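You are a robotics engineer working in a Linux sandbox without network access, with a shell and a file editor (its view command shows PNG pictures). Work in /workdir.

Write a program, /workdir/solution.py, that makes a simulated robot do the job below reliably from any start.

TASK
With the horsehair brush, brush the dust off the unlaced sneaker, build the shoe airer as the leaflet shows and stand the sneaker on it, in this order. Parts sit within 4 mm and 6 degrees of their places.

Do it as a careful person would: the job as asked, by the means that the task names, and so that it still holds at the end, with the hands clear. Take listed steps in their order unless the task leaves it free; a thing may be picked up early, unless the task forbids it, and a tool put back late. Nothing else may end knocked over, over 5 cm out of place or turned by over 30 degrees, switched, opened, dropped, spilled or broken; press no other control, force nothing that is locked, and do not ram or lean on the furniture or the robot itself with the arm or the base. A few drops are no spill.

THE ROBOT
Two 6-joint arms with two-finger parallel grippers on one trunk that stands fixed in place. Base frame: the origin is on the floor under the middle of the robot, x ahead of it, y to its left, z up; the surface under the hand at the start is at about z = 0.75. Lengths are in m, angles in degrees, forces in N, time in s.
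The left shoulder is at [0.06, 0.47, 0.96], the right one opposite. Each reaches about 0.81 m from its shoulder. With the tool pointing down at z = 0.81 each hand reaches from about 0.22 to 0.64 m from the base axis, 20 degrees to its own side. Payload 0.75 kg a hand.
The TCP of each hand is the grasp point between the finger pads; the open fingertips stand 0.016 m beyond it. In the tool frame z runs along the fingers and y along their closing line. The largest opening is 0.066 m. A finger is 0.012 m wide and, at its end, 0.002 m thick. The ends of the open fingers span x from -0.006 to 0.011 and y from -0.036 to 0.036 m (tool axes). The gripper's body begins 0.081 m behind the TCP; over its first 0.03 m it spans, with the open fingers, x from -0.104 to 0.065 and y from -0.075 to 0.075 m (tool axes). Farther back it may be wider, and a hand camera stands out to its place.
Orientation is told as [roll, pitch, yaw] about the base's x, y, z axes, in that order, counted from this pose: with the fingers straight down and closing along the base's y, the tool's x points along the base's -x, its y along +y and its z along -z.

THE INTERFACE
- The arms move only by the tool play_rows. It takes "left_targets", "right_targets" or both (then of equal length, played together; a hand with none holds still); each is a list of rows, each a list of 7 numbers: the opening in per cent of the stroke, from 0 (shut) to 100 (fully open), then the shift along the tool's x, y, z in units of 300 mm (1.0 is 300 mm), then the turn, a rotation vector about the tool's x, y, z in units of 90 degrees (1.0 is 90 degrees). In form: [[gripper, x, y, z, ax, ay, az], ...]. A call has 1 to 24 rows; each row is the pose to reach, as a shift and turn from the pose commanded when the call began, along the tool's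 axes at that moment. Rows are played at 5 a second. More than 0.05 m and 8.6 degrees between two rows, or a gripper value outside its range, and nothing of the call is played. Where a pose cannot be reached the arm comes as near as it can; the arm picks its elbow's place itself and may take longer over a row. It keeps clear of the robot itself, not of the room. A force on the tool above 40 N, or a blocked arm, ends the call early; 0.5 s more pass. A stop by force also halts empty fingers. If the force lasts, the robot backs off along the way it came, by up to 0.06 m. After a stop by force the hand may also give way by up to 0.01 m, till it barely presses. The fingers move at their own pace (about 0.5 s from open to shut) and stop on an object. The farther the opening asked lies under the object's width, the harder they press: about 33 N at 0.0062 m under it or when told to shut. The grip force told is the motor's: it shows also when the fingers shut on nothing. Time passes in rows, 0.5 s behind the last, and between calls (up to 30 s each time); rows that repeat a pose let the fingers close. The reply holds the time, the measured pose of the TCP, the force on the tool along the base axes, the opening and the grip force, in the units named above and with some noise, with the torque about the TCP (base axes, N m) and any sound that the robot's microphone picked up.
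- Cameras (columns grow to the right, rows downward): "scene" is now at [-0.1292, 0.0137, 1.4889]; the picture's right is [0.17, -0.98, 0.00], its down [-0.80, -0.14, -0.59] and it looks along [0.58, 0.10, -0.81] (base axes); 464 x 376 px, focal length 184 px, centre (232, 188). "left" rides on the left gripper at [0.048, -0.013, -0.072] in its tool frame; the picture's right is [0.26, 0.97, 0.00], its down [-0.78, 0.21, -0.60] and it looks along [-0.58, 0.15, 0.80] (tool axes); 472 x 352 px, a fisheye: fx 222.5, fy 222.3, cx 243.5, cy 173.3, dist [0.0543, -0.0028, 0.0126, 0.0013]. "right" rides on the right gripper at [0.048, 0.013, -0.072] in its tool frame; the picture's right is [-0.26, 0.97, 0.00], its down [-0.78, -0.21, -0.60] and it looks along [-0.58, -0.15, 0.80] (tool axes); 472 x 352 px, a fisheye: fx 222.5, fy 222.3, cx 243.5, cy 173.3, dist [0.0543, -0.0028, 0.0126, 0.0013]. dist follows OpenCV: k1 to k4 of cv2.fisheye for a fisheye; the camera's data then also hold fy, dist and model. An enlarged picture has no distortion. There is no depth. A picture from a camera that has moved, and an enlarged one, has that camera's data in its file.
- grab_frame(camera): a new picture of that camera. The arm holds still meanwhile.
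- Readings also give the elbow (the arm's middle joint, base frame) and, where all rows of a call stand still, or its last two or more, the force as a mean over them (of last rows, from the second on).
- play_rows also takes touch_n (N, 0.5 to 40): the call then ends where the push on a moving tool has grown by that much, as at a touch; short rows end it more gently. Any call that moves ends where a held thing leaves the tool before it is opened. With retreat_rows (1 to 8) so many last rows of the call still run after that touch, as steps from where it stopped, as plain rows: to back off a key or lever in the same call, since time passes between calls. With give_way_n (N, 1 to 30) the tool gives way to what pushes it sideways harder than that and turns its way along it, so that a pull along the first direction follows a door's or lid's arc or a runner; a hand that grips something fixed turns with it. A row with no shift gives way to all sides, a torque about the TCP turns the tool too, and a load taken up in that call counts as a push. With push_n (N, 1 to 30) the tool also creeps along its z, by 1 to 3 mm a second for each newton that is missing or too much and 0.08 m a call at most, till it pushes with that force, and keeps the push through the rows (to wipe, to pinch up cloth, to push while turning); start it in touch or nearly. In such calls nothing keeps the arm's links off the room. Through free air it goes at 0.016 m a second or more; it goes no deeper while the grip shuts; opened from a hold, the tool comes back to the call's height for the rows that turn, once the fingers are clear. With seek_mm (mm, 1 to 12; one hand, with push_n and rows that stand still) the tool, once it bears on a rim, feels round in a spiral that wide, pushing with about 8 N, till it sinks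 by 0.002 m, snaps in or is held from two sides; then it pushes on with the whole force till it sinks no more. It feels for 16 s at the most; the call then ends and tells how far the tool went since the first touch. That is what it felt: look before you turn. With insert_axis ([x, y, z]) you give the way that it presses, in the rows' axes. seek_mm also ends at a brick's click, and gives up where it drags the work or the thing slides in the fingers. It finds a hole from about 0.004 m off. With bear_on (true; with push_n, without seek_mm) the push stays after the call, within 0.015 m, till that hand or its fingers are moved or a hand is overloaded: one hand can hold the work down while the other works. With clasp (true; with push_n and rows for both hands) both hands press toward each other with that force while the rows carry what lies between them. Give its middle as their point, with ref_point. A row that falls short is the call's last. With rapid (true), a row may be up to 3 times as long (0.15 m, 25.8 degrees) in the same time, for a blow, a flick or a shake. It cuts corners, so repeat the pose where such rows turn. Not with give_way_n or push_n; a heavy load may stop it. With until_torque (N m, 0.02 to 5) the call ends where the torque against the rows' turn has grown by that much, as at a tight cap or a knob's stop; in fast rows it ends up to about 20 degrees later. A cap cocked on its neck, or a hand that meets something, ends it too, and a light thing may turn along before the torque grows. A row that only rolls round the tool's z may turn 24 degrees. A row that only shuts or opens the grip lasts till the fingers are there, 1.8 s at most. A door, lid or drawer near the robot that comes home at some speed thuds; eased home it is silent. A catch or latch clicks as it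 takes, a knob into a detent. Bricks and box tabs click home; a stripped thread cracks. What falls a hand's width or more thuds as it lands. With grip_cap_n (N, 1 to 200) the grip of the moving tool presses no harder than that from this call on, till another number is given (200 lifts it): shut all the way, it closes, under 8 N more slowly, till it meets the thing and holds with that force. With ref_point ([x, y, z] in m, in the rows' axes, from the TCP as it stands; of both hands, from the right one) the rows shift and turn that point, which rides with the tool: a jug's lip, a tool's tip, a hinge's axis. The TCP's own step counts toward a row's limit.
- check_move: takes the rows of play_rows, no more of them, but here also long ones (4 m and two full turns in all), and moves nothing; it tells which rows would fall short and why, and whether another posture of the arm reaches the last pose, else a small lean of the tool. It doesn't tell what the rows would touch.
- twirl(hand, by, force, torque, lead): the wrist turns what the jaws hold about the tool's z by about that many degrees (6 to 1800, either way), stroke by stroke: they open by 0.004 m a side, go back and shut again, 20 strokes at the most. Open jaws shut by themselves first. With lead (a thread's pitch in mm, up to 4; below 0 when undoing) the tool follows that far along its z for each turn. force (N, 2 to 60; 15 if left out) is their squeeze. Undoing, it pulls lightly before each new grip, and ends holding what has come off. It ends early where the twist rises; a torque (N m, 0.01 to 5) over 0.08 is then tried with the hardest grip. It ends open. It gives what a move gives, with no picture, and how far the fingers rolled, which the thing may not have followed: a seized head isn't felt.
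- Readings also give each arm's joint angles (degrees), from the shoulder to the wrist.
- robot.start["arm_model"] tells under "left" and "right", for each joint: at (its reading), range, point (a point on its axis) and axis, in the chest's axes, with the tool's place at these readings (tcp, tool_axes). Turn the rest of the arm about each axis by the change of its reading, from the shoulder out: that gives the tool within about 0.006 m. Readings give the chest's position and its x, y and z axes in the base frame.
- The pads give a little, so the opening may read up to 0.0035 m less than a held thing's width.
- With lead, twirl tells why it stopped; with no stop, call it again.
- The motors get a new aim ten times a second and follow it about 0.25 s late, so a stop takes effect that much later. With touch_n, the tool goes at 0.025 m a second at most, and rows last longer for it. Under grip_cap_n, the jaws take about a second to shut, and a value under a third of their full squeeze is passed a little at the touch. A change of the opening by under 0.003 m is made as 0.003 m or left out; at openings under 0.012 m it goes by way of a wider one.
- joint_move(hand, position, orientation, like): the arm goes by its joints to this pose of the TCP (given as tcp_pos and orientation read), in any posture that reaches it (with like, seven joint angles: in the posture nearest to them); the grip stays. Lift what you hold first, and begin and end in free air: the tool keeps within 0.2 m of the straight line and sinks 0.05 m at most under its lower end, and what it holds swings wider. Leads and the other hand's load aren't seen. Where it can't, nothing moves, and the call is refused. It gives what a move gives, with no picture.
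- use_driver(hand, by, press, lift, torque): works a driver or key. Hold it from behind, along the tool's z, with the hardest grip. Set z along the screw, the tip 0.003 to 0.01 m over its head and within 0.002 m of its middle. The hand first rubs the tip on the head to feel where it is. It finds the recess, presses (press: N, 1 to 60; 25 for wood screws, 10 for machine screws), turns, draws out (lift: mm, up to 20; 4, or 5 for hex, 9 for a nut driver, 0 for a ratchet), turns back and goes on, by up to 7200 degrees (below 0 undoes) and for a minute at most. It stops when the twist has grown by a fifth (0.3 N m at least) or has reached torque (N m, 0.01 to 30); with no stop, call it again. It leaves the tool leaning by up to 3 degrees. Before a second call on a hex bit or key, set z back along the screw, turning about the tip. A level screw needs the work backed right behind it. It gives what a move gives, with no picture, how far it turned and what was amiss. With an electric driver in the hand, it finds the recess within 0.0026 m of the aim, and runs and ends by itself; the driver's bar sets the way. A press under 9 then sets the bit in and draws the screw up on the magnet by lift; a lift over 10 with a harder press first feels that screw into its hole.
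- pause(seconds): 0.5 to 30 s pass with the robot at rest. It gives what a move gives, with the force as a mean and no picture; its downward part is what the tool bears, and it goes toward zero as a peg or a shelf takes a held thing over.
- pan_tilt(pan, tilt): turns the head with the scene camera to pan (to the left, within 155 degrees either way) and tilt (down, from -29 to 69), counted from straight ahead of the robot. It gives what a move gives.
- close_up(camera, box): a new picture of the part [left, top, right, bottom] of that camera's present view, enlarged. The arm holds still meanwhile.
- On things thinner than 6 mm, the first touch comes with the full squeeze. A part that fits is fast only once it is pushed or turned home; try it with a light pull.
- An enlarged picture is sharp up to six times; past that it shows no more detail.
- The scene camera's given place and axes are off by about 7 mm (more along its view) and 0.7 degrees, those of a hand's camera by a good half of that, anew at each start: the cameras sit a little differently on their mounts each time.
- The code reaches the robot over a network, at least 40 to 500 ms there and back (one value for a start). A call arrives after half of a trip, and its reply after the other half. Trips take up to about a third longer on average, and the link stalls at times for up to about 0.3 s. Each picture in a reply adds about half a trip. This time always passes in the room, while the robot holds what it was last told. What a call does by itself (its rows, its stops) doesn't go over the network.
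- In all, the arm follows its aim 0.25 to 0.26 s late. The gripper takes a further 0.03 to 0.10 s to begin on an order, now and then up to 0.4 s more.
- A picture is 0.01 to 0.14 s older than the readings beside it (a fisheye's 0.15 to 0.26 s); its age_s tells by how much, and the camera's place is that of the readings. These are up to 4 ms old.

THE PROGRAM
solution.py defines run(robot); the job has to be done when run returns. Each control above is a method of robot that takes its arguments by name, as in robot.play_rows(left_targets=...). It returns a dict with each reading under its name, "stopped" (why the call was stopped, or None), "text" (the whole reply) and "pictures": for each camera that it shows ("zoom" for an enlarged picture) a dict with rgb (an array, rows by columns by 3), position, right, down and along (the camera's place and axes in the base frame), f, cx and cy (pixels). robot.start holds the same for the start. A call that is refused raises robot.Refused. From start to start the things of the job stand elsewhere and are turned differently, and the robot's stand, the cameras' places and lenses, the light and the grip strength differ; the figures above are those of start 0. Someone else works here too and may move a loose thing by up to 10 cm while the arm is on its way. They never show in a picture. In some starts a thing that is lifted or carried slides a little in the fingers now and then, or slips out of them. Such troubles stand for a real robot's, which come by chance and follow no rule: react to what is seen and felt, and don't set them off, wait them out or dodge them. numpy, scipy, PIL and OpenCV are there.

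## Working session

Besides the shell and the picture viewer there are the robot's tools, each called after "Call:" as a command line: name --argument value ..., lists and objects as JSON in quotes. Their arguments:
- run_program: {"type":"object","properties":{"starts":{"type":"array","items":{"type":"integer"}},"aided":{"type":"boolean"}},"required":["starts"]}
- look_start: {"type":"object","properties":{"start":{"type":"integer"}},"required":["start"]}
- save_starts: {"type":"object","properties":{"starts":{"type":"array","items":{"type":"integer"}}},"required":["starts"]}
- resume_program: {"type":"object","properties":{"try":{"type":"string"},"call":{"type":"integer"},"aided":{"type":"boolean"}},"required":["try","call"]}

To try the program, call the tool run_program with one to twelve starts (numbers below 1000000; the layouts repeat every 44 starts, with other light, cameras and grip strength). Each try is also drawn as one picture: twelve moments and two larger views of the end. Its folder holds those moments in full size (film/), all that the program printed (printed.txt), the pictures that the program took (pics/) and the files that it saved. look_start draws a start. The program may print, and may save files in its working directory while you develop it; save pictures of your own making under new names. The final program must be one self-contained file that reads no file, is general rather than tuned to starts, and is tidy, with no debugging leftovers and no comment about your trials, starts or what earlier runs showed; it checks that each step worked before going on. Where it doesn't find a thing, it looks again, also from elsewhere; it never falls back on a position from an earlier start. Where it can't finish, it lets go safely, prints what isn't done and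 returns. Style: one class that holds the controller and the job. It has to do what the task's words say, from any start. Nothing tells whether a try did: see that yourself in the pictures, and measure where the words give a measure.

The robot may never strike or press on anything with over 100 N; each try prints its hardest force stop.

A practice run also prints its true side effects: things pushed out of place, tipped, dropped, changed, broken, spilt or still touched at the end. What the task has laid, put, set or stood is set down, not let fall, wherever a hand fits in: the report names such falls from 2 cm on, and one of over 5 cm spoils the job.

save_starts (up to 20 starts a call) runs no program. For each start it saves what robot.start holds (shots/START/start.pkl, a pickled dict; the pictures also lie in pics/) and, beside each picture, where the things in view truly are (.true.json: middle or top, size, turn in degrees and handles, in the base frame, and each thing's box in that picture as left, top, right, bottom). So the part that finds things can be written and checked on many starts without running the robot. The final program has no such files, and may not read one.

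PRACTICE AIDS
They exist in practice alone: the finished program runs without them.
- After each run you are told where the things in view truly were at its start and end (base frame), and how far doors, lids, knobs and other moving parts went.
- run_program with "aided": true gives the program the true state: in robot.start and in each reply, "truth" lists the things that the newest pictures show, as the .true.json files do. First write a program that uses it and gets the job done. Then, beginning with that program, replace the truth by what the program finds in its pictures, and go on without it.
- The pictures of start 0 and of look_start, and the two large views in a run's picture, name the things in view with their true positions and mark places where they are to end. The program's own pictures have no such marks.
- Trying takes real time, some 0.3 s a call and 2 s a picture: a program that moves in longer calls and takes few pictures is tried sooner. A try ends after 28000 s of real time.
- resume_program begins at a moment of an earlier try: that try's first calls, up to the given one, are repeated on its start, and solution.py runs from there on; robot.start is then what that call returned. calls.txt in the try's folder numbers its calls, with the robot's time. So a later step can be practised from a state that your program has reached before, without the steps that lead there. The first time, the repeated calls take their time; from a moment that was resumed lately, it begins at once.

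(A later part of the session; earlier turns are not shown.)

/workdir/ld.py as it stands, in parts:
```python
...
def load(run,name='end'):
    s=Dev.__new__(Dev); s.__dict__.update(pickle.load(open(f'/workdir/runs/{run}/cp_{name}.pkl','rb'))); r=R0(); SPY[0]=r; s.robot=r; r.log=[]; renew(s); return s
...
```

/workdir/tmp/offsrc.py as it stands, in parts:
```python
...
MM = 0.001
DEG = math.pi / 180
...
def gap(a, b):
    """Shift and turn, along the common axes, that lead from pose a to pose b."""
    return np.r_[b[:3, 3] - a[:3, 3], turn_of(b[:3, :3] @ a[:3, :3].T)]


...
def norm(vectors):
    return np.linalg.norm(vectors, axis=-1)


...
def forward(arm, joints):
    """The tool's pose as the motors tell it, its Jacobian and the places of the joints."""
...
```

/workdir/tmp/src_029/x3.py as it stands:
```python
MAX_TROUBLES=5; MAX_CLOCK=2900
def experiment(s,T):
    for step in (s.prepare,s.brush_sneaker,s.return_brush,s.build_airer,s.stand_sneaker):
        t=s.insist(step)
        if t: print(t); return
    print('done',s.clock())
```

```bash
cd /workdir && cat > tmp/a5.py <<'E'
from ld import *
U=np.r_[[MM]*3,[DEG]*3]
run,an=sys.argv[1:3]
R=pickle.load(open(f'/workdir/runs/{run}/tools.pkl','rb'))
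last=None
for r in [r for r in R if r['arm']==an]:
    A=Record(**r['A']); t=forward(A,r['q'])[0]
    if last is not None and norm(last-r['q'])<.25: continue
    last=r['q']
    print('%4d %-9s %-13s'%(r['n'],r['name'],r['caller']),(r['q']/DEG).round().astype(int),(t[:3,3]/MM).round().astype(int),'err',(gap(t,r['tool'])/U).round(1),'sd',(np.sqrt(np.diag(r['R']))/U).round(1)[:3])
E
./py tmp/a5.py 030_start100 left; echo; ./py tmp/a5.py 030_start100 right | head -14; echo; ./py tmp/a5.py 030_start97 left
```

```text
  23 foot      calibrate_arm [ 49   9 103  -2  67  49] [319 184 933] err [10.7 -4.   5.9  4.2 -5.3 -3.3] sd [0.4 0.4 0.2]
  25 foot      calibrate_arm [ 30   0 126  53  44  70] [326 191 930] err [ -8.1  -2.9 -11.    5.2  -2.5  -5.3] sd [0.4 0.4 0.3]
  27 foot      calibrate_arm [ 62   1 124 -38  48  42] [308 202 916] err [  8.  -17.6   9.4   1.8  -5.   -5.1] sd [0.5 0.6 0.3]
  39 brush     watch         [ 37  51  54   6  76 -69] [496 119 832] err [ 4.5 -5.6  4.3  5.1 -4.2 -2.3] sd [1.2 0.7 1. ]
  64 brush     watch_load    [ 50  23 103   7  54 -39] [311 138 836] err [ 4.8 -7.2 -2.9  3.4 -4.5 -4.7] sd [0.5 0.2 0.1]
 642 brush     watch_load    [ 34  51  54   7  75 -72] [510 133 826] err [ 2.7 -6.8 -3.3  5.1 -3.8 -2.4] sd [0.4 0.5 0.8]
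 657 side      watch         [  0   2 124   6  53 -90] [376 454 881] err [ 2.  -1.4  6.8  5.4 -0.1 -4.8] sd [0.2 0.4 0.2]
 673 side      watch         [  7   3 124  -7  54 -75] [369 454 877] err [ 6.6 -1.7  9.8  5.2 -0.9 -4.7] sd [0.2 0.4 0.2]
 689 side      watch         [  3   1 125   6  52 -86] [370 437 880] err [ 3.  -1.2  7.2  5.4 -0.4 -4.8] sd [0.2 0.4 0.2]

  30 foot      calibrate_arm [70 52 29 -2 98 70] [259  69 944] err [-3.5 -0.6  6.6  2.3  2.3 -2.8] sd [0.5 0.4 0.3]
  32 foot      calibrate_arm [ 65  57  32  13  61 128] [310 169 916] err [ 2.9 -3.1 12.4  2.6  3.7 -3.2] sd [0.4 0.4 0.3]
  34 foot      calibrate_arm [ 79  58  29 -37  87  26] [297 100 922] err [-2.7  0.6 -2.1  3.1  2.7 -1.8] sd [0.7 0.6 0.5]
  76 brush     watch         [ 66  52  45   2  72 149] [305  88 861] err [-1.5 -2.1  8.2  2.6  3.2 -3.7] sd [0.2 0.3 0.2]
  85 brush     watch_load    [ 58  20  89  -4  72 -21] [ 303 -107  925] err [-3.9  2.8  2.9  3.6  1.8 -4.6] sd [0.3 0.4 0.4]
 478 brush     watch_load    [ 64  50  56   4  59 146] [320  79 829] err [ 0.2 -2.   8.8  2.7  3.  -4.2] sd [0.2 0.3 0.1]
 502 brush     watch         [ 69  49  51  -8  65 155] [305  93 868] err [-1.7 -2.7  6.9  2.8  3.3 -3.7] sd [0.2 0.3 0.2]
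 511 brush     watch_load    [ 58  20  89  -3  72 -21] [ 301 -105  922] err [-4.   3.   3.1  3.6  1.5 -4.3] sd [0.3 0.4 0.4]
 622 brush     watch_load    [ 67  57  42  -7  73 154] [323  79 828] err [-2.4 -2.2  6.3  2.9  2.9 -3.5] sd [0.3 0.2 0.1]

  23 foot      calibrate_arm [61 30 70 -1 78 61] [310  35 936] err [-3.2  6.9  9.7 -3.2  3.   1.5] sd [0.4 0.4 0.2]
  25 foot      calibrate_arm [ 53  18 101  30  37 101] [308  34 911] err [ 5.  10.1 14.1 -2.9  1.5  3.1] sd [0.5 0.5 0.3]
  27 foot      calibrate_arm [ 74  27  87 -43  63  41] [317  28 923] err [-3.3 13.8 -1.5 -1.8  3.9  2.2] sd [0.6 0.6 0.3]
 702 side      watch         [ 28  11 117  -3  54 -62] [369 314 861] err [-7.1  4.9  5.5 -4.   1.3  3.3] sd [0.2 0.3 0.2]
 710 side      watch_load    [ 57  45  58  -6  80 -33] [372  35 864] err [-5.8  6.5  5.  -3.4  3.   1.8] sd [0.3 0.3 0.3]
 723 side      watch         [ 38  -3 134  -3  51 -52] [274 313 867] err [-9.4  2.2  7.5 -3.6  1.8  3.4] sd [0.3 0.4 0.4]
 731 side      watch_load    [ 68  34  79  -6  71 -22] [259  33 862] err [-6.6  4.7  4.7 -2.9  3.5  2.2] sd [0.3 0.2 0.2]
 765 heel stop watch         [58 31 78 -3 72 57] [328  65 888] err [-3.4  6.2  8.1 -3.3  2.7  2.2] sd [0.3 0.3 0.2]
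 773 heel stop watch_load    [53 20 99 -5 61 53] [324 144 875] err [-5.9  5.4  6.9 -3.2  1.8  2.9] sd [0.2 0.1 0.2]
 806 slat      watch         [60 40 66 -2 75 60] [325  20 868] err [-2.3  6.   8.9 -3.3  2.8  2.2] sd [0.2 0.2 0.1]
 814 slat      watch_load    [56 27 90 -5 64 56] [326  99 865] err [-4.8  6.4  6.1 -3.   2.3  2.8] sd [0.2 0.1 0.2]
```

```bash
cd /workdir && sed -i 's/<.25: continue/<float(sys.argv[3]): continue/' tmp/a5.py && sed -i "s/,'sd',(np.sqrt(np.diag(r\['R'\]))\/U).round(1)\[:3\])/,'sd',(np.sqrt(np.diag(r['R']))\/U).round(1)[:3],r['trail'].astype(int),'%.2f'%r['share'])/" tmp/a5.py && ./py tmp/a5.py 030_start100 left 0;  ./py tmp/a5.py 030_start97 left 0 | tail -20; grep -E "^#(5[3-9]|6[0-9]|7[0-4]) " runs/030_start100/dev.txt | cut -c1-200
```

```text
  23 foot      calibrate_arm [ 49   9 103  -2  67  49] [319 184 933] err [10.7 -4.   5.9  4.2 -5.3 -3.3] sd [0.4 0.4 0.2] [ 1  1  1 -1 -1  1] 0.81
  25 foot      calibrate_arm [ 30   0 126  53  44  70] [326 191 930] err [ -8.1  -2.9 -11.    5.2  -2.5  -5.3] sd [0.4 0.4 0.3] [-1  1  1  1 -1 -1] 0.88
  27 foot      calibrate_arm [ 62   1 124 -38  48  42] [308 202 916] err [  8.  -17.6   9.4   1.8  -5.   -5.1] sd [0.5 0.6 0.3] [ 1 -1  1 -1 -1 -1] 0.87
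  39 brush     watch         [ 37  51  54   6  76 -69] [496 119 832] err [ 4.5 -5.6  4.3  5.1 -4.2 -2.3] sd [1.2 0.7 1. ] [ 1  1  1 -1 -1 -1] 0.95
  56 brush     watch         [ 35  50  55   6  75 -71] [504 131 833] err [ 3.8 -6.   2.9  5.3 -3.9 -2.5] sd [1.3 0.7 1.1] [ 1  1  1 -1 -1 -1] 0.95
  58 brush     watch         [ 34  51  56   7  73 -71] [507 136 813] err [ 3.6 -6.4 -0.2  5.2 -4.3 -2.8] sd [1.4 0.6 1. ] [-1  1  1  1 -1 -1] 0.97
  64 brush     watch_load    [ 50  23 103   7  54 -39] [311 138 836] err [ 4.8 -7.2 -2.9  3.4 -4.5 -4.7] sd [0.5 0.2 0.1] [ 1 -1  1 -1 -1  1] 0.96
  67 brush     watch_load    [ 50  28 102   8  53 -39] [313 139 806] err [ 4.1 -7.1 -0.8  3.2 -4.5 -5. ] sd [0.4 0.2 0.1] [-1  1 -1  1 -1 -1] 0.92
  70 brush     watch_load    [ 49  29 103   9  49 -41] [315 140 795] err [ 3.5 -6.8 -2.7  3.2 -4.1 -5.2] sd [0.4 0.1 0.1] [-1  1  1  1 -1 -1] 0.90
 634 brush     watch         [ 51  23 101   6  57 -38] [312 136 845] err [ 5.2 -6.9  2.9  3.4 -4.7 -4.4] sd [0.3 0.2 0.1] [ 1  1  1 -1 -1 -1] 0.92
 636 brush     watch         [ 49  25 103   7  53 -39] [317 141 826] err [ 3.8 -7.1 -2.   3.4 -4.5 -4.8] sd [0.3 0.2 0.1] [-1  1  1  1 -1 -1] 0.91
 642 brush     watch_load    [ 34  51  54   7  75 -72] [510 133 826] err [ 2.7 -6.8 -3.3  5.1 -3.8 -2.4] sd [0.4 0.5 0.8] [-1  1  1  1 -1 -1] 0.96
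 645 brush     watch_load    [ 35  54  54   6  74 -71] [507 135 797] err [ 3.6 -6.7 -2.9  4.4 -3.  -2.7] sd [0.4 0.3 0.6] [ 1  1  1 -1 -1  1] 0.97
 648 brush     watch_load    [ 35  55  55   6  71 -70] [509 134 787] err [ 2.6 -7.2 -1.8  5.1 -4.  -2.9] sd [0.3 0.3 0.6] [ 1  1  1 -1 -1  1] 0.97
 657 side      watch         [  0   2 124   6  53 -90] [376 454 881] err [ 2.  -1.4  6.8  5.4 -0.1 -4.8] sd [0.2 0.4 0.2] [ 1  1  1 -1 -1  1] 0.81
 673 side      watch         [  7   3 124  -7  54 -75] [369 454 877] err [ 6.6 -1.7  9.8  5.2 -0.9 -4.7] sd [0.2 0.4 0.2] [ 1  1  1 -1 -1  1] 0.81
 689 side      watch         [  3   1 125   6  52 -86] [370 437 880] err [ 3.  -1.2  7.2  5.4 -0.4 -4.8] sd [0.2 0.4 0.2] [ 1  1  1 -1 -1  1] 0.79
 702 side      watch         [ 28  11 117  -3  54 -62] [369 314 861] err [-7.1  4.9  5.5 -4.   1.3  3.3] sd [0.2 0.3 0.2] [ 1  1  1  1 -1 -1] 0.80
 704 side      watch         [ 30  12 119  -5  50 -60] [368 308 845] err [-7.9  5.3  2.6 -3.8  1.4  3.5] sd [0.2 0.3 0.1] [ 1  1  1 -1 -1  1] 0.78
 710 side      watch_load    [ 57  45  58  -6  80 -33] [372  35 864] err [-5.8  6.5  5.  -3.4  3.   1.8] sd [0.3 0.3 0.3] [ 1  1 -1 -1  1  1] 0.86
 713 side      watch_load    [ 56  48  58  -6  78 -33] [377  36 833] err [-6.2  6.   5.4 -3.5  3.   1.9] sd [0.3 0.3 0.2] [-1  1  1 -1 -1  1] 0.90
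 716 side      watch_load    [ 56  49  62  -5  70 -34] [377  32 805] err [-5.4  6.1  5.4 -3.4  2.7  2.3] sd [0.3 0.2 0.2] [-1  1  1  1 -1 -1] 0.85
 723 side      watch         [ 38  -3 134  -3  51 -52] [274 313 867] err [-9.4  2.2  7.5 -3.6  1.8  3.4] sd [0.3 0.4 0.4] [ 1  1  1  1 -1 -1] 0.80
 725 side      watch         [ 40   0 136  -5  45 -49] [270 310 844] err [-9.5  2.9  4.1 -3.4  1.7  3.8] sd [0.3 0.3 0.3] [ 1  1  1 -1 -1  1] 0.81
 731 side      watch_load    [ 68  34  79  -6  71 -22] [259  33 862] err [-6.6  4.7  4.7 -2.9  3.5  2.2] sd [0.3 0.2 0.2] [ 1  1 -1 -1  1  1] 0.84
 734 side      watch_load    [ 68  37  79  -6  69 -22] [261  33 835] err [-6.6  4.5  4.9 -2.9  3.3  2.6] sd [0.3 0.2 0.2] [-1  1  1 -1 -1 -1] 0.83
 737 side      watch_load    [ 67  38  83  -5  61 -23] [262  30 804] err [-5.6  3.8  5.  -2.8  3.1  2.9] sd [0.3 0.1 0.2] [-1  1  1  1 -1 -1] 0.87
 765 heel stop watch         [58 31 78 -3 72 57] [328  65 888] err [-3.4  6.2  8.1 -3.3  2.7  2.2] sd [0.3 0.3 0.2] [ 1  1  1  1 -1 -1] 0.83
 767 heel stop watch         [59 33 79 -4 69 59] [320  56 866] err [-3.1  6.2  5.4 -3.   2.7  2.4] sd [0.2 0.3 0.2] [ 1  1  1 -1 -1  1] 0.85
 773 heel stop watch_load    [53 20 99 -5 61 53] [324 144 875] err [-5.9  5.4  6.9 -3.2  1.8  2.9] sd [0.2 0.1 0.2] [-1  1  1 -1 -1 -1] 0.84
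 776 heel stop watch_load    [ 53  24 100  -3  59  52] [322 145 845] err [-5.2  5.4  5.  -3.1  1.9  3.2] sd [0.2 0.1 0.2] [-1  1  1  1 -1 -1] 0.86
 779 heel stop watch_load    [ 53  25 101  -4  55  53] [323 145 827] err [-4.9  5.8  4.  -3.   1.9  3.3] sd [0.2 0.2 0.2] [ 1  1  1 -1 -1  1] 0.86
 806 slat      watch         [60 40 66 -2 75 60] [325  20 868] err [-2.3  6.   8.9 -3.3  2.8  2.2] sd [0.2 0.2 0.1] [ 1  1  1  1 -1 -1] 0.89
 808 slat      watch         [62 43 67 -4 73 61] [320  14 844] err [-2.4  5.9  6.4 -3.2  3.   2.2] sd [0.1 0.2 0.1] [ 1  1  1 -1 -1  1] 0.89
 814 slat      watch_load    [56 27 90 -5 64 56] [326  99 865] err [-4.8  6.4  6.1 -3.   2.3  2.8] sd [0.2 0.1 0.2] [-1  1  1 -1 -1 -1] 0.87
 817 slat      watch_load    [56 30 91 -3 60 55] [322 100 837] err [-4.   6.2  5.  -3.   2.3  3. ] sd [0.1 0.1 0.1] [-1  1  1  1 -1 -1] 0.87
 820 slat      watch_load    [56 32 92 -4 57 56] [322 101 817] err [-4.2  6.   4.5 -2.9  2.   3.2] sd [0.1 0.1 0.1] [-1  1  1 -1 -1  1] 0.86
#53  m brush OK 123/130 s0.87 (507 119 750.0 y73.3) TRUE(190 -65 771 y-106 t0) err(-0.1 -0.0 -0.2)  brush[-0.   0.1  0.   0.   0.  -0.2] 0.2s
#53 PICK brush left cost 8.5 grasp [  8.   0.  36.   0.  -0. 180.] lean 0 t=80
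#56  m brush OK 71/85 s0.80 (508 119 750.1 y73.4) TRUE(190 -65 771 y-106 t0) err(1.0 0.2 -0.1) tool[ -6.    2.7 -12.5   0.7   1.2  -0.2] brush[ 1.   0.3  0.1 -0.   0.   0.2] 0.1s
#58  m brush OK 86/87 s0.95 (508 119 750.1 y73.1) TRUE(190 -65 771 y-106 t0) err(0.9 -0.0 -0.1) tool[ 0.6  0.1 -3.2 -0.1 -0.2 -0.1] brush[-0.1 -0.3  0.  -0.   0.  -0.3] 0.1s
#61  picked w=39.1
#61 PUT brush left (0 -60 4.0 y90.0)
#64  m brush OK 154/163 890/924 s0.93 (317 123 799.3 y89.9) TRUE(-1 -61 822 y-90 t1) err(0.2 0.4 -1.9) tool[-1.7 -1.5 -3.8 -0.   0.4  0.4] [-1.5  0.2 -3.6 -1.8 -1.4  0.4] foot[ 0. -0.  0.  0.  0. -0.]
#64   off place [-1.   0.1 39.3 -1.9  1.2 -0.1] F [ 5 -7 -3]
#67  m brush OK 146/163 899/973 s0.89 (317 125 771.7 y90.0) TRUE(0 -59 792 y-89 t3) err(-0.3 -0.4 0.5) tool[-0.9  0.   0.8 -0.  -0.1  0. ] [ 0.  -0.2 -0.6  0.3  0.9  0.4] foot[-0.   0.1  0.   0.   0. 
#67   off place [ 1.   0.5 11.7  0.4 -1.2 -0. ] F [-5  5  2]
#70  m brush OK 151/162 811/925 s0.87 (318 125 759.8 y90.2) TRUE(1 -59 782 y-89 t1) err(-0.2 0.0 -1.4) tool[-0.2  0.7 -2.2  0.1  0.2  0.1] [ 0.3 -0.  -0.4  1.1 -0.9 -0.4] foot[ 0.2 -0.1  0.   0.   0. 
#70   off place [ 0.7 -0.3 -0.2  1.3  0.9  0.2] F [-1  2 15]
#74  m brush OK 130/135 s0.94 (318 124 760.0 y90.7) TRUE(1 -60 781 y-89 t0) err(-0.5 0.2 -0.2)  brush[0.5 0.2 0.  0.  0.  0.7] 0.2s
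#74 RELEASED brush off [ 0.2 -0.5  0.   0.   0.   0.7] misplaced [0.5 1.2 0. ] TRUE(1 -60 781 y-89 t0) err(-0.5 0.2 -0.2) t=114
#74 PICK brush right cost 3.0 grasp [ -46.    0.   36.   19.   -0. -179.] lean 0 t=114
```

```bash
cd /workdir; ls; wc -l src/*; cat mk.sh; cat x3.py; cat wrap.py
```

```text
__pycache__
dev.py
dims.py
ev
last
ld.py
mk.sh
mock.py
mocks.sh
mont.py
off.py
old
pho.py
pics
py
replay.py
runs
shots
sn.py
solution.py
src
start0
tmp
unwrap.py
wrap.py
x1.py
x2.py
x3.py
  128 src/a_head.py
   92 src/b_shapes.py
   92 src/c_parts.py
  242 src/d_fit.py
  197 src/e_arm.py
  152 src/f_kinds.py
  145 src/g_control.py
  171 src/h_see.py
  224 src/i_handle.py
  122 src/j_brush.py
  127 src/k_job.py
    4 src/z_run.py
 1696 total
#!/bin/bash
# mk.sh [exp]  -> solution.py ; with an experiment file the dev wrapper is appended
cd /workdir
if [ -n "$1" ]; then cat src/[a-y]_*.py wrap.py $1 > solution.py; else cat src/[a-z]_*.py > solution.py; fi
python3 -m py_compile solution.py && wc -l solution.py
MAX_TROUBLES=5; MAX_CLOCK=2800
def experiment(s,T):
    for step in (s.prepare,s.brush_sneaker,s.return_brush,s.build_airer,s.stand_sneaker):
        t=s.insist(step)
        if t: print(t); return
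    print('done',s.clock())


# ======== dev wrapper
import pickle, traceback, time as _time
np.set_printoptions(precision=2,suppress=True,linewidth=200)
def mmdeg(g): return np.r_[g[:3]/MM,g[3:]/DEG].round(1)
def P(a): return '(%.0f %.0f %.1f y%.1f)'%(*(a[:3,3]/MM),yaw_of(a))
class Spy:
    def __init__(s,robot): s._r=robot; s.start=robot.start; s.Refused=robot.Refused; s.log=[('start',{},robot.start)]; s.n=0
    def __getattr__(s,name):
        def f(**kw):
            r=getattr(s._r,name)(**kw); s.log.append((name,kw,r)); s.n+=1
            if r.get('clock',0)>globals().get('MAX_CLOCK',1e9): raise KeyboardInterrupt
            if r.get('stopped'): log('STOP',r['stopped'][:150])
            return r
        return f
LOG=[]; SPY=[None]; HV=[]
def log(*a): LOG.append('#%d '%SPY[0].n+' '.join(str(x) for x in a))
def truth(r):
    T={}
    for x in r.get('truth') or []: T.setdefault(x['name'],[]).append(x)
    return T
def draw(view,things,wanted=None,s=2,gamma=.7):
    im=(255*(view.rgb[:,:,::-1]/255.)**gamma).astype(np.uint8); im=cv2.resize(im,None,fx=s,fy=s,interpolation=cv2.INTER_CUBIC)
    e=visible_edges(view,things,wanted or things)
    if len(e.points):
      for p,c in zip(project(view,e.points)[0],e.contrast):
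        x,y=np.round((p+.5)*s-.5).astype(int); im[y:y+2,x:x+2]=(0,0,255) if norm(c)>.2 else (255,255,0)
    return im
_fit=fit; LAST=[None]
def fit(views,things,wanted,free,tries=1):
    r=_fit(views,things,wanted,free,tries); LAST[0]=(r,wanted); return r
TN={'side':'notched airer side','slat':'airer slat','heel stop':'heel stop','brush':'horsehair brush','sneaker':'unlaced sneaker','foot':'airer foot','board':'airer parts board'}
class Dev(ShoeCare):
    tfoot=None
    def err(s,thing):
        """estimate minus truth, relative to the foot (mm), from the newest picture"""
        for n,kw,r in s.robot.log[:-3:-1] if hasattr(s.robot,'log') else []:
            T=truth(r)
            if 'airer foot' in T: s.tfoot=T['airer foot'][0]
            if T.get(TN[thing.name]) and s.tfoot:
                c=apply(world(thing),(thing.corners.min(0)+thing.corners.max(0))/2)-world(s.foot)[:3,3]+(0,0,BOARD_TOP)
                f=np.r_[s.tfoot['centre'][:2],0]; t=min(T[TN[thing.name]],key=lambda t:norm(np.array(t['centre'])-f-c)); tc=np.array(t['centre'])-f
                return 'TRUE(%.0f %.0f %.0f y%.0f t%.0f) err(%.1f %.1f %.1f)'%(*tc/MM,t['yaw'],t['tilt'],*(c-tc)/MM)
        return ''
    def measure(self,views,things,loose,arm=None,*a,**kw):
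        t0=_time.process_time(); before=[n.at.copy() for n,_ in loose]; tb=arm.tool.at.copy() if arm else None; thing=things[0]
        ok=super().measure(views,things,loose,arm,*a,**kw); n=self.robot.n; r,wanted=LAST[0]
        cnt=['%d/%d'%(r.met[own].sum(),r.count[own].sum()) for own in ([p in t.parts for p in wanted] for t in things)]
        log(' m',thing.name,'OK' if ok else 'BAD',*cnt,'s%.2f'%r.support,P(world(thing)),self.err(thing),'tool%s'%mmdeg(gap(tb,arm.tool.at)) if arm else '',*['%s%s'%(getattr(x,'name',''),mmdeg(gap(b,x.at))) for b,(x,_) in zip(before,loose)][:2],'%.1fs'%(_time.process_time()-t0))
        ims=[draw(v,self.in_sight(),wanted) for v in views]; h=max(i.shape[0] for i in ims)
        cv2.imwrite('m%04d_%d.jpg'%(n,getattr(self,'_k',0)),np.hstack([np.pad(i,((0,h-i.shape[0]),(0,0),(0,0))) for i in ims]),[1,85]); self._k=getattr(self,'_k',0)+1
        return ok
    def find(s,group,*a):
        log('FIND',group[0].name); super().find(group,*a); log('FOUND',*[P(world(t))+s.err(t) for t in group])
    def pick(s,thing,way):
        log('PICK',thing.name,way.arm.name,'cost %.1f'%way.cost,'grasp',mmdeg(gap(DOWN,way.grasp.at)).round(),'lean %.0f'%(turn_of(way.lean)[0]/DEG),'t=%.0f'%s.clock()); super().pick(thing,way); log(' picked w=%.1f'%(way.arm.width/MM))
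    def put(s,arm,place):
        log('PUT',arm.held.name,arm.name,P(inverse(world(s.foot))@world(place))); s._place=place; super().put(arm,place)
    def watch_load(s,arm,place=None):
        v=s._v=super().watch_load(arm,place)
        if place: log('  off place',rel(world(place),world(arm.held)),'F',s.force(arm))
        return v
    def release(s,arm,place):
        thing=arm.held; super().release(arm,place); log('RELEASED',thing.name,'off',rel(world(place),world(thing)),'misplaced',(misplaced(thing,world(place))/MM).round(1),s.err(thing),'t=%.0f'%s.clock())
    def last(s,key):
        return next((r[key] for n,kw,r in s.robot.log[::-1] if key in r),0)
    def clock(s): return s.last('clock')
    def force(s,arm): return np.round(s.last(arm.name+'_force')).astype(int)
    def clean(s,patch):
        s._h=[]; super().clean(patch); d=np.diff(s._h,axis=0).reshape(len(s._h)-1,-1)
        log('CLEAN',s.patches.index(patch),'gain %.3f'%patch.gain,(np.nanmedian(d,1)*1000).round(),np.isfinite(d).sum(1),'holds',*[mmdeg(gap(np.eye(4),a.hold.at)).round() for a in s.arms],'t=%.0f'%s.clock())
    def hues(s,p):
        h=super().hues(p); s._h.append(h); v=s._v
        HV.append(dict(kind='hue',n=s.robot.n,patch=s.patches.index(p),rgb=v.rgb.astype(np.uint8),f=v.f,centre=v.centre,at=inverse(world(s.sneaker))@world(v.camera),world=world(s.sneaker),hold=s.arms[0].hold.at,tool=s.arms[0].tool.at,g=s.sneaker.at))
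        return h
    def rub(s,p,b,d):
        R=s.arms[1]; e=dict(kind='rub',n=s.robot.n,patch=s.patches.index(p),brush=b,depth=d,hold=R.hold.at.copy(),g=s.brush.at,world=world(s.sneaker),errors=R.errors.copy()); HV.append(e); super().rub(p,b,d); e['hold2']=R.hold.at.copy(); e['n2']=s.robot.n
    def station(s,p):
        t0=_time.process_time(); w=super().station(p); log('STATION',s.patches.index(p),'cost %.1f'%w.cost,P(w.at),'%.0fs'%(_time.process_time()-t0)); return w
    def recover(s):
        log('RECOVER')
        try: super().recover()
        except Exception as e: log('TROUBLE in recover',repr(e),where(e)); raise
    def insist(s,step):
        def logged():
            try: return step()
            except Exception as e:
                log('TROUBLE',repr(e),where(e),'t=%.0f'%s.clock()); s.troubles=getattr(s,'troubles',0)+1; checkpoint(s,'t%d'%s.troubles)
                if s.troubles>=globals().get('MAX_TROUBLES',99): raise KeyboardInterrupt
                raise
        checkpoint(s,step.__name__); return super().insist(logged)
def where(e): return '<'.join(f.name for f in traceback.extract_tb(e.__traceback__)[:0:-1])
def checkpoint(s,name):
    pickle.dump({k:v for k,v in s.__dict__.items() if k not in('robot','_v')},open('cp_%s.pkl'%name,'wb')); log('CHECKPOINT',name)
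def renew(s):
    """give a checkpoint's things the present shapes and kinds"""
    for ts,shapes,kind in (([s.board],[BOARD,CLEATS],FIXTURE_KIND),([s.foot],[FOOT],FIXTURE_KIND),(s.sides,[SIDE],SIDE_KIND),([s.heel_stop],[HEEL_STOP],HEEL_STOP_KIND),(s.slats,[SLAT],SLAT_KIND),([s.brush],BRUSH,BRUSH_KIND),([s.sneaker],SNEAKER,SNEAKER_KIND)):
        for t in ts:
            t.__dict__.update(kind)
            for p,sh in zip(t.parts,shapes): p.shape=sh
    for p,sh in zip(s.room,(TABLE,PLATFORM,KEEP_OUT)): p.shape=sh
    for a in s.arms:
        for p,sh in zip(a.body+[a.pod],FINGERS+KNUCKLES+[PALM,FOREARM,CAMERA_POD]): p.shape=sh
    s.shunned=[]
def shot(name,*views):
    ims=[(255*(v.rgb[:,:,::-1]/255.)**.8).astype(np.uint8) for v in views]; h=max(i.shape[0] for i in ims)
    cv2.imwrite('s_%s.png'%name,np.hstack([np.pad(i,((0,h-i.shape[0]),(0,0),(0,0))) for i in ims]))
def look(s,arm,aim,d,dist,half=.12,off=(-12,0)):
    d=unit(np.array(d,float)); best=None
    for roll in range(0,360,20):
        x=unit(np.cross(d,(0,0,1.))); C=pose(aim-d*dist,np.array([x,np.cross(d,x),d]).T)@spin(z=roll)@spin(*off)
        t=C@inverse(arm.camera.at); q=joints_for(arm,t)
        if q is None or t[2,2]>-.1: continue
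        if (best is None or -t[2,2]>best[0]) and s.clearance(arm,q,arm.width)>.022: best=(-t[2,2],t)
    if not best: log('no look'); return []
    s.travel(arm,best[1]); v=s.hand_view(arm); h=np.array([472,352])*half; c=np.clip(project(v,aim)[0],h,np.array([472,352])-h)
    return [v,make_view(s.robot.close_up(camera=arm.name,box=np.r_[c-h,c+h].tolist())['pictures']['zoom'],arm.camera)]
def tru(s,name):
    for n,kw,r in s.robot.log[::-1]:
        t=truth(r).get(name)
        if t: return [{k:x[k] for k in ('centre','yaw','tilt','foot_top_z') if k in x} for x in t]
def rel(a,b): return mmdeg(gap(np.eye(4),inverse(a)@b))
def run(robot):
    spy=SPY[0]=Spy(robot)
    if 'RESUME' in globals(): s=Dev.__new__(Dev); s.__dict__.update(pickle.load(open(RESUME,'rb'))); s.robot=spy; renew(s)
    else: s=Dev(spy)
    try: experiment(s,truth(robot.start))
    except KeyboardInterrupt: print('too many troubles')
    except Exception: print(traceback.format_exc()); log(traceback.format_exc())
    finally:
        checkpoint(s,'end'); pickle.dump(HV,open('hv.pkl','wb')); pickle.dump(spy.log,open('log.pkl','wb')); open('dev.txt','w').write('\n'.join(LOG)+'\n')
```

```bash
cd /workdir; cat src/a_head.py src/b_shapes.py src/c_parts.py
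```

```text
"""Brush the dust off the unlaced sneaker, build the shoe airer, stand the sneaker on it.

The arms' readings are some millimetres and degrees off, so every grasp and every placing is
measured: shape models of the things are fitted to the edges in the scene camera's and the hand
cameras' pictures. The joints have friction, so the hands are brought to a pose by a servo on the
joint readings. Lengths are in metres, poses are 4 x 4 matrices.
"""
import bisect
import contextlib
import itertools
import math
import operator
from types import SimpleNamespace as Record

import cv2
import numpy as np
from scipy import ndimage

MM = 0.001
DEG = math.pi / 180
COST = operator.attrgetter('cost')


# ---------------------------------------------------------------- poses and frames

def turn(vector):
    """Rotation matrix of a rotation vector."""
    return cv2.Rodrigues(np.asarray(vector, float))[0]


def turn_of(matrix):
    """Rotation vector of a rotation matrix or a pose."""
    axis = (matrix[[2, 0, 1], [1, 2, 0]] - matrix[[1, 2, 0], [2, 0, 1]]) / 2
    sine, cosine = math.hypot(*axis), (matrix[:3, :3].trace() - 1) / 2
    if sine < 1e-3 and cosine < 0:
        return cv2.Rodrigues(matrix[:3, :3])[0].ravel()
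    return axis * math.atan2(sine, cosine) / max(sine, 1e-12)


def pose(place=(0, 0, 0), axes=None):
    result = np.eye(4)
    result[:3, 3] = place
    if axes is not None:
        result[:3, :3] = axes
    return result


def shift(x=0.0, y=0.0, z=0.0):
    return pose((x, y, z))


def spin(x=0.0, y=0.0, z=0.0):
    """A turn about x, then y, then z, in degrees."""
    return pose(axes=turn((0, 0, z * DEG)) @ turn((0, y * DEG, 0)) @ turn((x * DEG, 0, 0)))


def inverse(a):
    return pose(-a[:3, :3].T @ a[:3, 3], a[:3, :3].T)


def apply(a, points):
    return np.asarray(points, float) @ a[:3, :3].T + a[:3, 3]


def gap(a, b):
    """Shift and turn, along the common axes, that lead from pose a to pose b."""
    return np.r_[b[:3, 3] - a[:3, 3], turn_of(b[:3, :3] @ a[:3, :3].T)]


def moved(a, step):
    return pose(a[:3, 3] + step[:3], turn(step[3:]) @ a[:3, :3])


def nearest_axes(rows):
    """The rotation matrix nearest to three axes."""
    left, _, right = np.linalg.svd(np.array(rows, float).T)
    return left @ right


def yaw_of(a):
    return math.atan2(a[1, 0], a[0, 0]) / DEG


def norm(vectors):
    return np.linalg.norm(vectors, axis=-1)


def unit(vectors):
    return vectors / (norm(vectors)[..., None] + 1e-12)


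def angle_about(axis, a, b):
    """The turn about an axis that takes one direction toward another."""
    return math.atan2(np.linalg.det([axis, a, b]), a @ b - (axis @ a) * (axis @ b))


def frame(at=None, parent=None, shape=None, **more):
    """A node in the tree of frames: a thing, a tool or a camera. It equals only itself."""
    return Record(key=object(), at=np.eye(4) if at is None else at, parent=parent, shape=shape, **more)


def make_thing(name, *shapes, **more):
    """A loose thing: a frame with its first shape, on which its other shapes hang."""
    thing = frame(None, None, shapes[0], name=name, home=None, **more)
    thing.corners = np.vstack([shape.corners for shape in shapes])
    thing.parts = [thing] + [frame(None, thing, shape) for shape in shapes[1:]]
    return thing


def world(node):
    return node.at if node.parent is None else world(node.parent) @ node.at


def hangs_on(node, other):
    return node is not None and (node is other or hangs_on(node.parent, other))


def attach(node, parent):
    """Hang a frame on another parent and leave it where it is."""
    at = world(node)
    node.parent, node.at = parent, at if parent is None else inverse(world(parent)) @ at


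def spread(shifts, turns):
    """Doubt about a pose along its own axes, from millimetres and degrees."""
    return np.diag(np.r_[np.broadcast_to(shifts, 3) * MM, np.broadcast_to(turns, 3) * DEG])


# ---------------------------------------------------------------- shapes

BEECH, PINE, SLATE, WALNUT = (220, 176, 118), (180, 152, 108), (75, 71, 62), (88, 60, 40)


def block(x, y, z):
    """The 8 corners of a box, from its ranges in millimetres."""
    return np.array(list(itertools.product(x, y, z)), float) * MM


def wedge(low, high):
    """The 8 corners of a block between two level rectangles, each (x range, y range, z) in mm."""
    return np.array([(end[0][i], end[1][j], end[2]) for i in (0, 1) for j in (0, 1)
                     for end in (low, high)], float) * MM


def loft(low, high):
    """Blocks between two rings, each a list of stations (x, right y, left y, z) in mm."""
    rings = np.array([low, high], float) * MM
    return [np.array([ring[k + i, [0, 1 + j, 3]] for i in (0, 1) for j in (0, 1) for ring in rings])
            for k in range(len(low) - 1)]


def reach_into(planes, points):
    """How far points lie outside the nearest block (negative: inside)."""
    return (np.einsum('mfk,nk->nmf', planes[..., :3], points) - planes[..., 3]).max(2).min(1)


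def make_shape(blocks, colour=None, pitch=8 * MM, glossy=False, swell=0, rough=0):
    """A union of convex blocks: their faces, and points along its edges. swell is the share by
    which it may look larger or smaller along its axes, rough how far its true edges may stray."""
    corners = np.array(blocks)
    cube = corners.reshape(-1, 2, 2, 2, 3)
    planes = []
    for axis, end in itertools.product((1, 2, 3), (0, 1)):
        face = cube.take(end, axis)
        normal = unit(np.cross(face[:, 1, 1] - face[:, 0, 0], face[:, 1, 0] - face[:, 0, 1]))
        middle = face.mean((1, 2))
        normal *= np.sign(((middle - corners.mean(1)) * normal).sum(1))[:, None]
        planes.append(np.c_[normal, (normal * middle).sum(1)])
    planes, points, tangents = np.stack(planes, 1), [], []
    for axis in (1, 2, 3):
        for a, b in zip(cube.take(0, axis).reshape(-1, 3), cube.take(1, axis).reshape(-1, 3)):
            count = round(norm(b - a) / pitch)
            points += [a + (b - a) * (k + 0.5) / count for k in range(count)]
            tangents += [unit(b - a)] * count
    points, tangents = np.array(points), np.array(tangents)
    across = unit(np.cross(tangents, (0.31, 0.52, 0.83)))
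    filled = sum(reach_into(planes, points + 0.1 * MM * (
        math.cos(a) * across + math.sin(a) * np.cross(tangents, across))) < 0
        for a in np.arange(12) * math.pi / 6)
    keep = np.flatnonzero(filled % 6)
    keep = keep[np.sort(np.unique(np.round(points[keep] / MM, 1), axis=0, return_index=True)[1])]
    corners = corners.reshape(-1, 3)
    return Record(planes=planes, points=points[keep], tangents=tangents[keep], pitch=pitch,
                  corners=corners, bounds=np.stack([corners.min(0), corners.max(0)]),
                  colour=colour, glossy=glossy, swell=swell, rough=rough)


def distance(a, b, enough):
    """How far two things are apart (negative: they overlap), but no more than is enough."""
    between = inverse(world(a)) @ world(b)
    for one, other, at in ((a, b, between), (b, a, inverse(between))):
        low, high = one.shape.bounds + np.array([[-1], [1]]) * max(enough, 0)
        corners = apply(at, other.shape.corners)
        if (corners.max(0) < low).any() or (corners.min(0) > high).any():
            break
        points = apply(at, other.shape.points)
        near = points[((points > low) & (points < high)).all(1)]
        if len(near):
            enough = min(enough, reach_into(one.shape.planes, near).min())
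    return enough


def bounds_of(things):
    """The lowest and the highest corner of each thing's box along the base's axes."""
    corners = [apply(world(thing), thing.shape.corners) for thing in things]
    return np.array([points.min(0) for points in corners]), np.array([points.max(0) for points in corners])


def overlap(a, b):
    """Whether the core of one thing lies in another."""
    core = 0.7 * a.shape.points + 0.3 * a.shape.corners.mean(0)
    return reach_into(b.shape.planes, apply(inverse(world(b)) @ world(a), core[::3])).min() < 0


def misplaced(thing, goal):
    """How far a thing's corners are from where they should be, along each of the goal's axes."""
    corners = thing.shape.corners
    return np.abs(apply(inverse(goal) @ world(thing), corners) - corners).max(0)


def foot_blocks():
    blocks = [block((-75, 75), (-135, 135), (0, 4))]
    for x, s in itertools.product((-58, 58), (-1, 1)):
        blocks += [block((x + s * 4.7, x + s * 8.5), (-130, 130), (4, 18)),
                   block((x - 4.7, x + 4.7), (s * 125.9, s * 130), (4, 18))]
    return blocks + [block((-49.5, 49.5), (s * 129.3, s * 132.7), (4, 12.4)) for s in (-1, 1)]


def side_blocks():
    """A side stands along y with its low end at +y: seven teeth with six notches between them."""
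    cuts = [124.8] + [y + s * 8.25 for y, _ in NOTCHES for s in (1, -1)] + [-124.8]
    blocks = []
    for k, (high, low) in enumerate(zip(cuts, cuts[1:])):
        corners = block((-4, 4), (low, high), (0, NOTCHES[k // 2][1] if k % 2 else 1))
        if k % 2 == 0:
            corners[1::2, 2] = 60.5 * MM - 0.138 * corners[1::2, 1]
        blocks.append(corners)
    return blocks


def sneaker_shapes():
    """Sole, upper, collar with tongue, eyelets and the dark inside; the toe points along x."""
    tread, welt, waist, top = SNEAKER_RINGS
    collar = loft([(-127, 0, 10, 92), (-120, 0, 23, 88), (-108, 18, 33, 80), (-87, 28, 39, 75),
                   (-55, 33, 40, 80), (-32, 36, 39, 93), (-18, 37, 40, 99)],
                  [(-127, 0, 11, 103), (-113, 0, 23, 105), (-106, 17, 32, 93), (-85, 25, 39, 81),
                   (-58, 30, 43, 88), (-37, 31, 44, 105), (-19, 33, 42, 109)])
    tongue = loft([(-26, -29, 33, 98), (-20, -30, 30, 105)], [(-42, -25, 25, 124), (-40, -23, 24, 123)])
    eyelets = [block((x - 3.2, x + 3.2), (s * y - 2.6, s * y + 2.6), (z - 2, z + 2.5)) for s in (1, -1)
               for x, y, z in ((51, 22, 67), (35, 29, 72), (18, 34, 78), (3, 38, 86), (-13, 41, 96))]
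    inside = loft(*(top[1:6] * (1, 0.8, 0.8, 1) + (0, 0, 0, z) for z in (-3, 2)))
    return [make_shape(blocks, colour, 2.5 * MM, swell=0.01) for blocks, colour in (
        (loft(tread, welt), (230, 215, 192)),
        (loft(welt, waist) + loft(waist, top), (195, 184, 158)),
        (collar + [b * (1, -1, 1) for b in collar] + tongue, (93, 97, 100)),
        (eyelets, (40, 40, 42)), (inside, (32, 35, 38)))]


# Level cuts through the sneaker from its tread to its collar, as stations from heel to toe.
SNEAKER_RINGS = np.array([
    [(-134, -10, 11, 6), (-127, -24, 25, 4), (-110, -36, 37, 1), (-86, -39, 40, 1),
     (-55, -40, 38, 1), (-20, -43, 38, 2), (15, -49, 47, 1), (50, -53, 54, 1),
     (80, -48, 52, 3), (107, -32, 41, 7), (122, -14, 28, 12), (131, -2, 13, 15)],
    [(-132, -8, 8, 30), (-125, -23, 23, 31), (-110, -34, 35, 31), (-86, -37, 38, 30),
     (-55, -37, 36, 30), (-20, -40, 36, 27), (15, -47, 44, 22), (50, -50, 51, 19),
     (80, -45, 49, 21), (106, -31, 42, 25), (122, -15, 28, 28), (130, 0, 13, 29)],
    [(-133, -9, 9, 60), (-126, -23, 22, 60), (-110, -35, 33, 60), (-86, -40, 37, 58),
     (-55, -44, 39, 54), (-20, -48, 42, 55), (15, -49, 46, 51), (50, -49, 49, 46),
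     (80, -42, 47, 44), (105, -28, 36, 41), (118, -11, 24, 39), (126, 0, 14, 37)],
    [(-132, -7, 7, 87), (-124, -18, 18, 90), (-108, -28, 29, 82), (-86, -34, 34, 74),
     (-55, -39, 38, 80), (-20, -40, 39, 99), (15, -35, 33, 81), (50, -22, 21, 69),
     (78, -17, 19, 62), (101, -11, 16, 58), (114, -3, 12, 50), (123, 2, 8, 44)]])
NOTCHES = [(110 - 44 * k, 34.3 + 6.07 * k) for k in range(6)]  # y and floor height on a side, mm
SLOT_X, SLOT_FLOOR = 58 * MM, 4 * MM
BOARD_THICKNESS = 6 * MM

FOOT = make_shape(foot_blocks(), SLATE, 3 * MM)
SIDE = make_shape(side_blocks(), BEECH, 2 * MM)
# The bars are 15 mm wide; in some lights their rounded edges show a little inside of that.
SLAT = make_shape([block((-71.8, 71.8), (-7.3, 7.3), (0, 14.85))], BEECH, 2 * MM, swell=(0, 0.04, 0))
HEEL_STOP = make_shape([block((-71.8, 71.8), (-7.3, 7.3), (0, 41.85))], WALNUT, 2 * MM,
                       glossy=True, swell=(0, 0.04, 0))
BOARD = make_shape([block((-117.5, 117.5), (-405, 405), (-6, 0))], PINE, 5 * MM)
CLEATS = make_shape([block((x + s * 5.2, x + s * 12.4), (y - 11.7, y + 11.7), (0, 12))
                     for x in (-50, 50) for y in (205, 345) for s in (-1, 1)], BEECH, 2 * MM)
BRUSH = [make_shape([block((-53.2, 53.2), (-19.5, 19.5), (23.5, 41.6))], (190, 123, 52), 3 * MM,
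                    glossy=True, swell=0.01, rough=MM),
         make_shape([block((-51.5, 51.5), (-17.5, 17.5), (0, 23.5))], (48, 30, 18), 3 * MM,
                    swell=0.02, rough=MM)]
SNEAKER = sneaker_shapes()
# Room that the hands keep out of, seen from the board: the leaflet and the other shoe care things.
KEEP_OUT = make_shape([wedge(((-100, 100), (-840, -413), -6), ((80, 100), (-840, -413), 262)),
                       block((155, 400), (-358, -202), (-6, 145)),
                       block((132, 160), (-330, -226), (-6, 105)),
                       block((135, 600), (-900, -530), (-6, 250)),
                       block((480, 700), (-530, 500), (-6, 250))], pitch=15 * MM)
PLATFORM = make_shape([block((-300, 178), (-600, 600), (770, 842))], pitch=20 * MM)
TABLE = make_shape([block((-200, 1200), (-1000, 1000), (700, 750))], (148, 99, 74), 0.2)

FINGERS = [make_shape([wedge(((-0.9, 9.4), (0.3 * s, 1.4 * s), 17.9), ((-18, 19), (4.8 * s, 23.9 * s), -32)),
                       wedge(((-18, 19), (4.8 * s, 23.9 * s), -32), ((-26.4, 22), (7.3 * s, 20 * s), -55))],
                      (45, 45, 45), 1.5 * MM) for s in (1, -1)]
KNUCKLES = [make_shape([wedge(((-8, 22), (5 * s, 24 * s), -33), ((-20, 30), (6 * s, 27 * s), -48)),
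                        block((-20, 30), (6 * s, 27 * s), (-82, -48))]) for s in (1, -1)]
PALM = make_shape([block((-30, 30), (-75, 75), (-112, -74)),
                   block((-104, -30), (-25, 25), (-135, -83)),
                   block((-32, 32), (-32, 32), (-225, -112))])
CAMERA_POD = make_shape([block((30, 65), (-24, 24), (-92, -66))])
FOREARM = make_shape([block((-20, 130), (-40, 40), (-35, 35)),
                      block((130, 330), (-25, 25), (-25, 25))], pitch=20 * MM)
```

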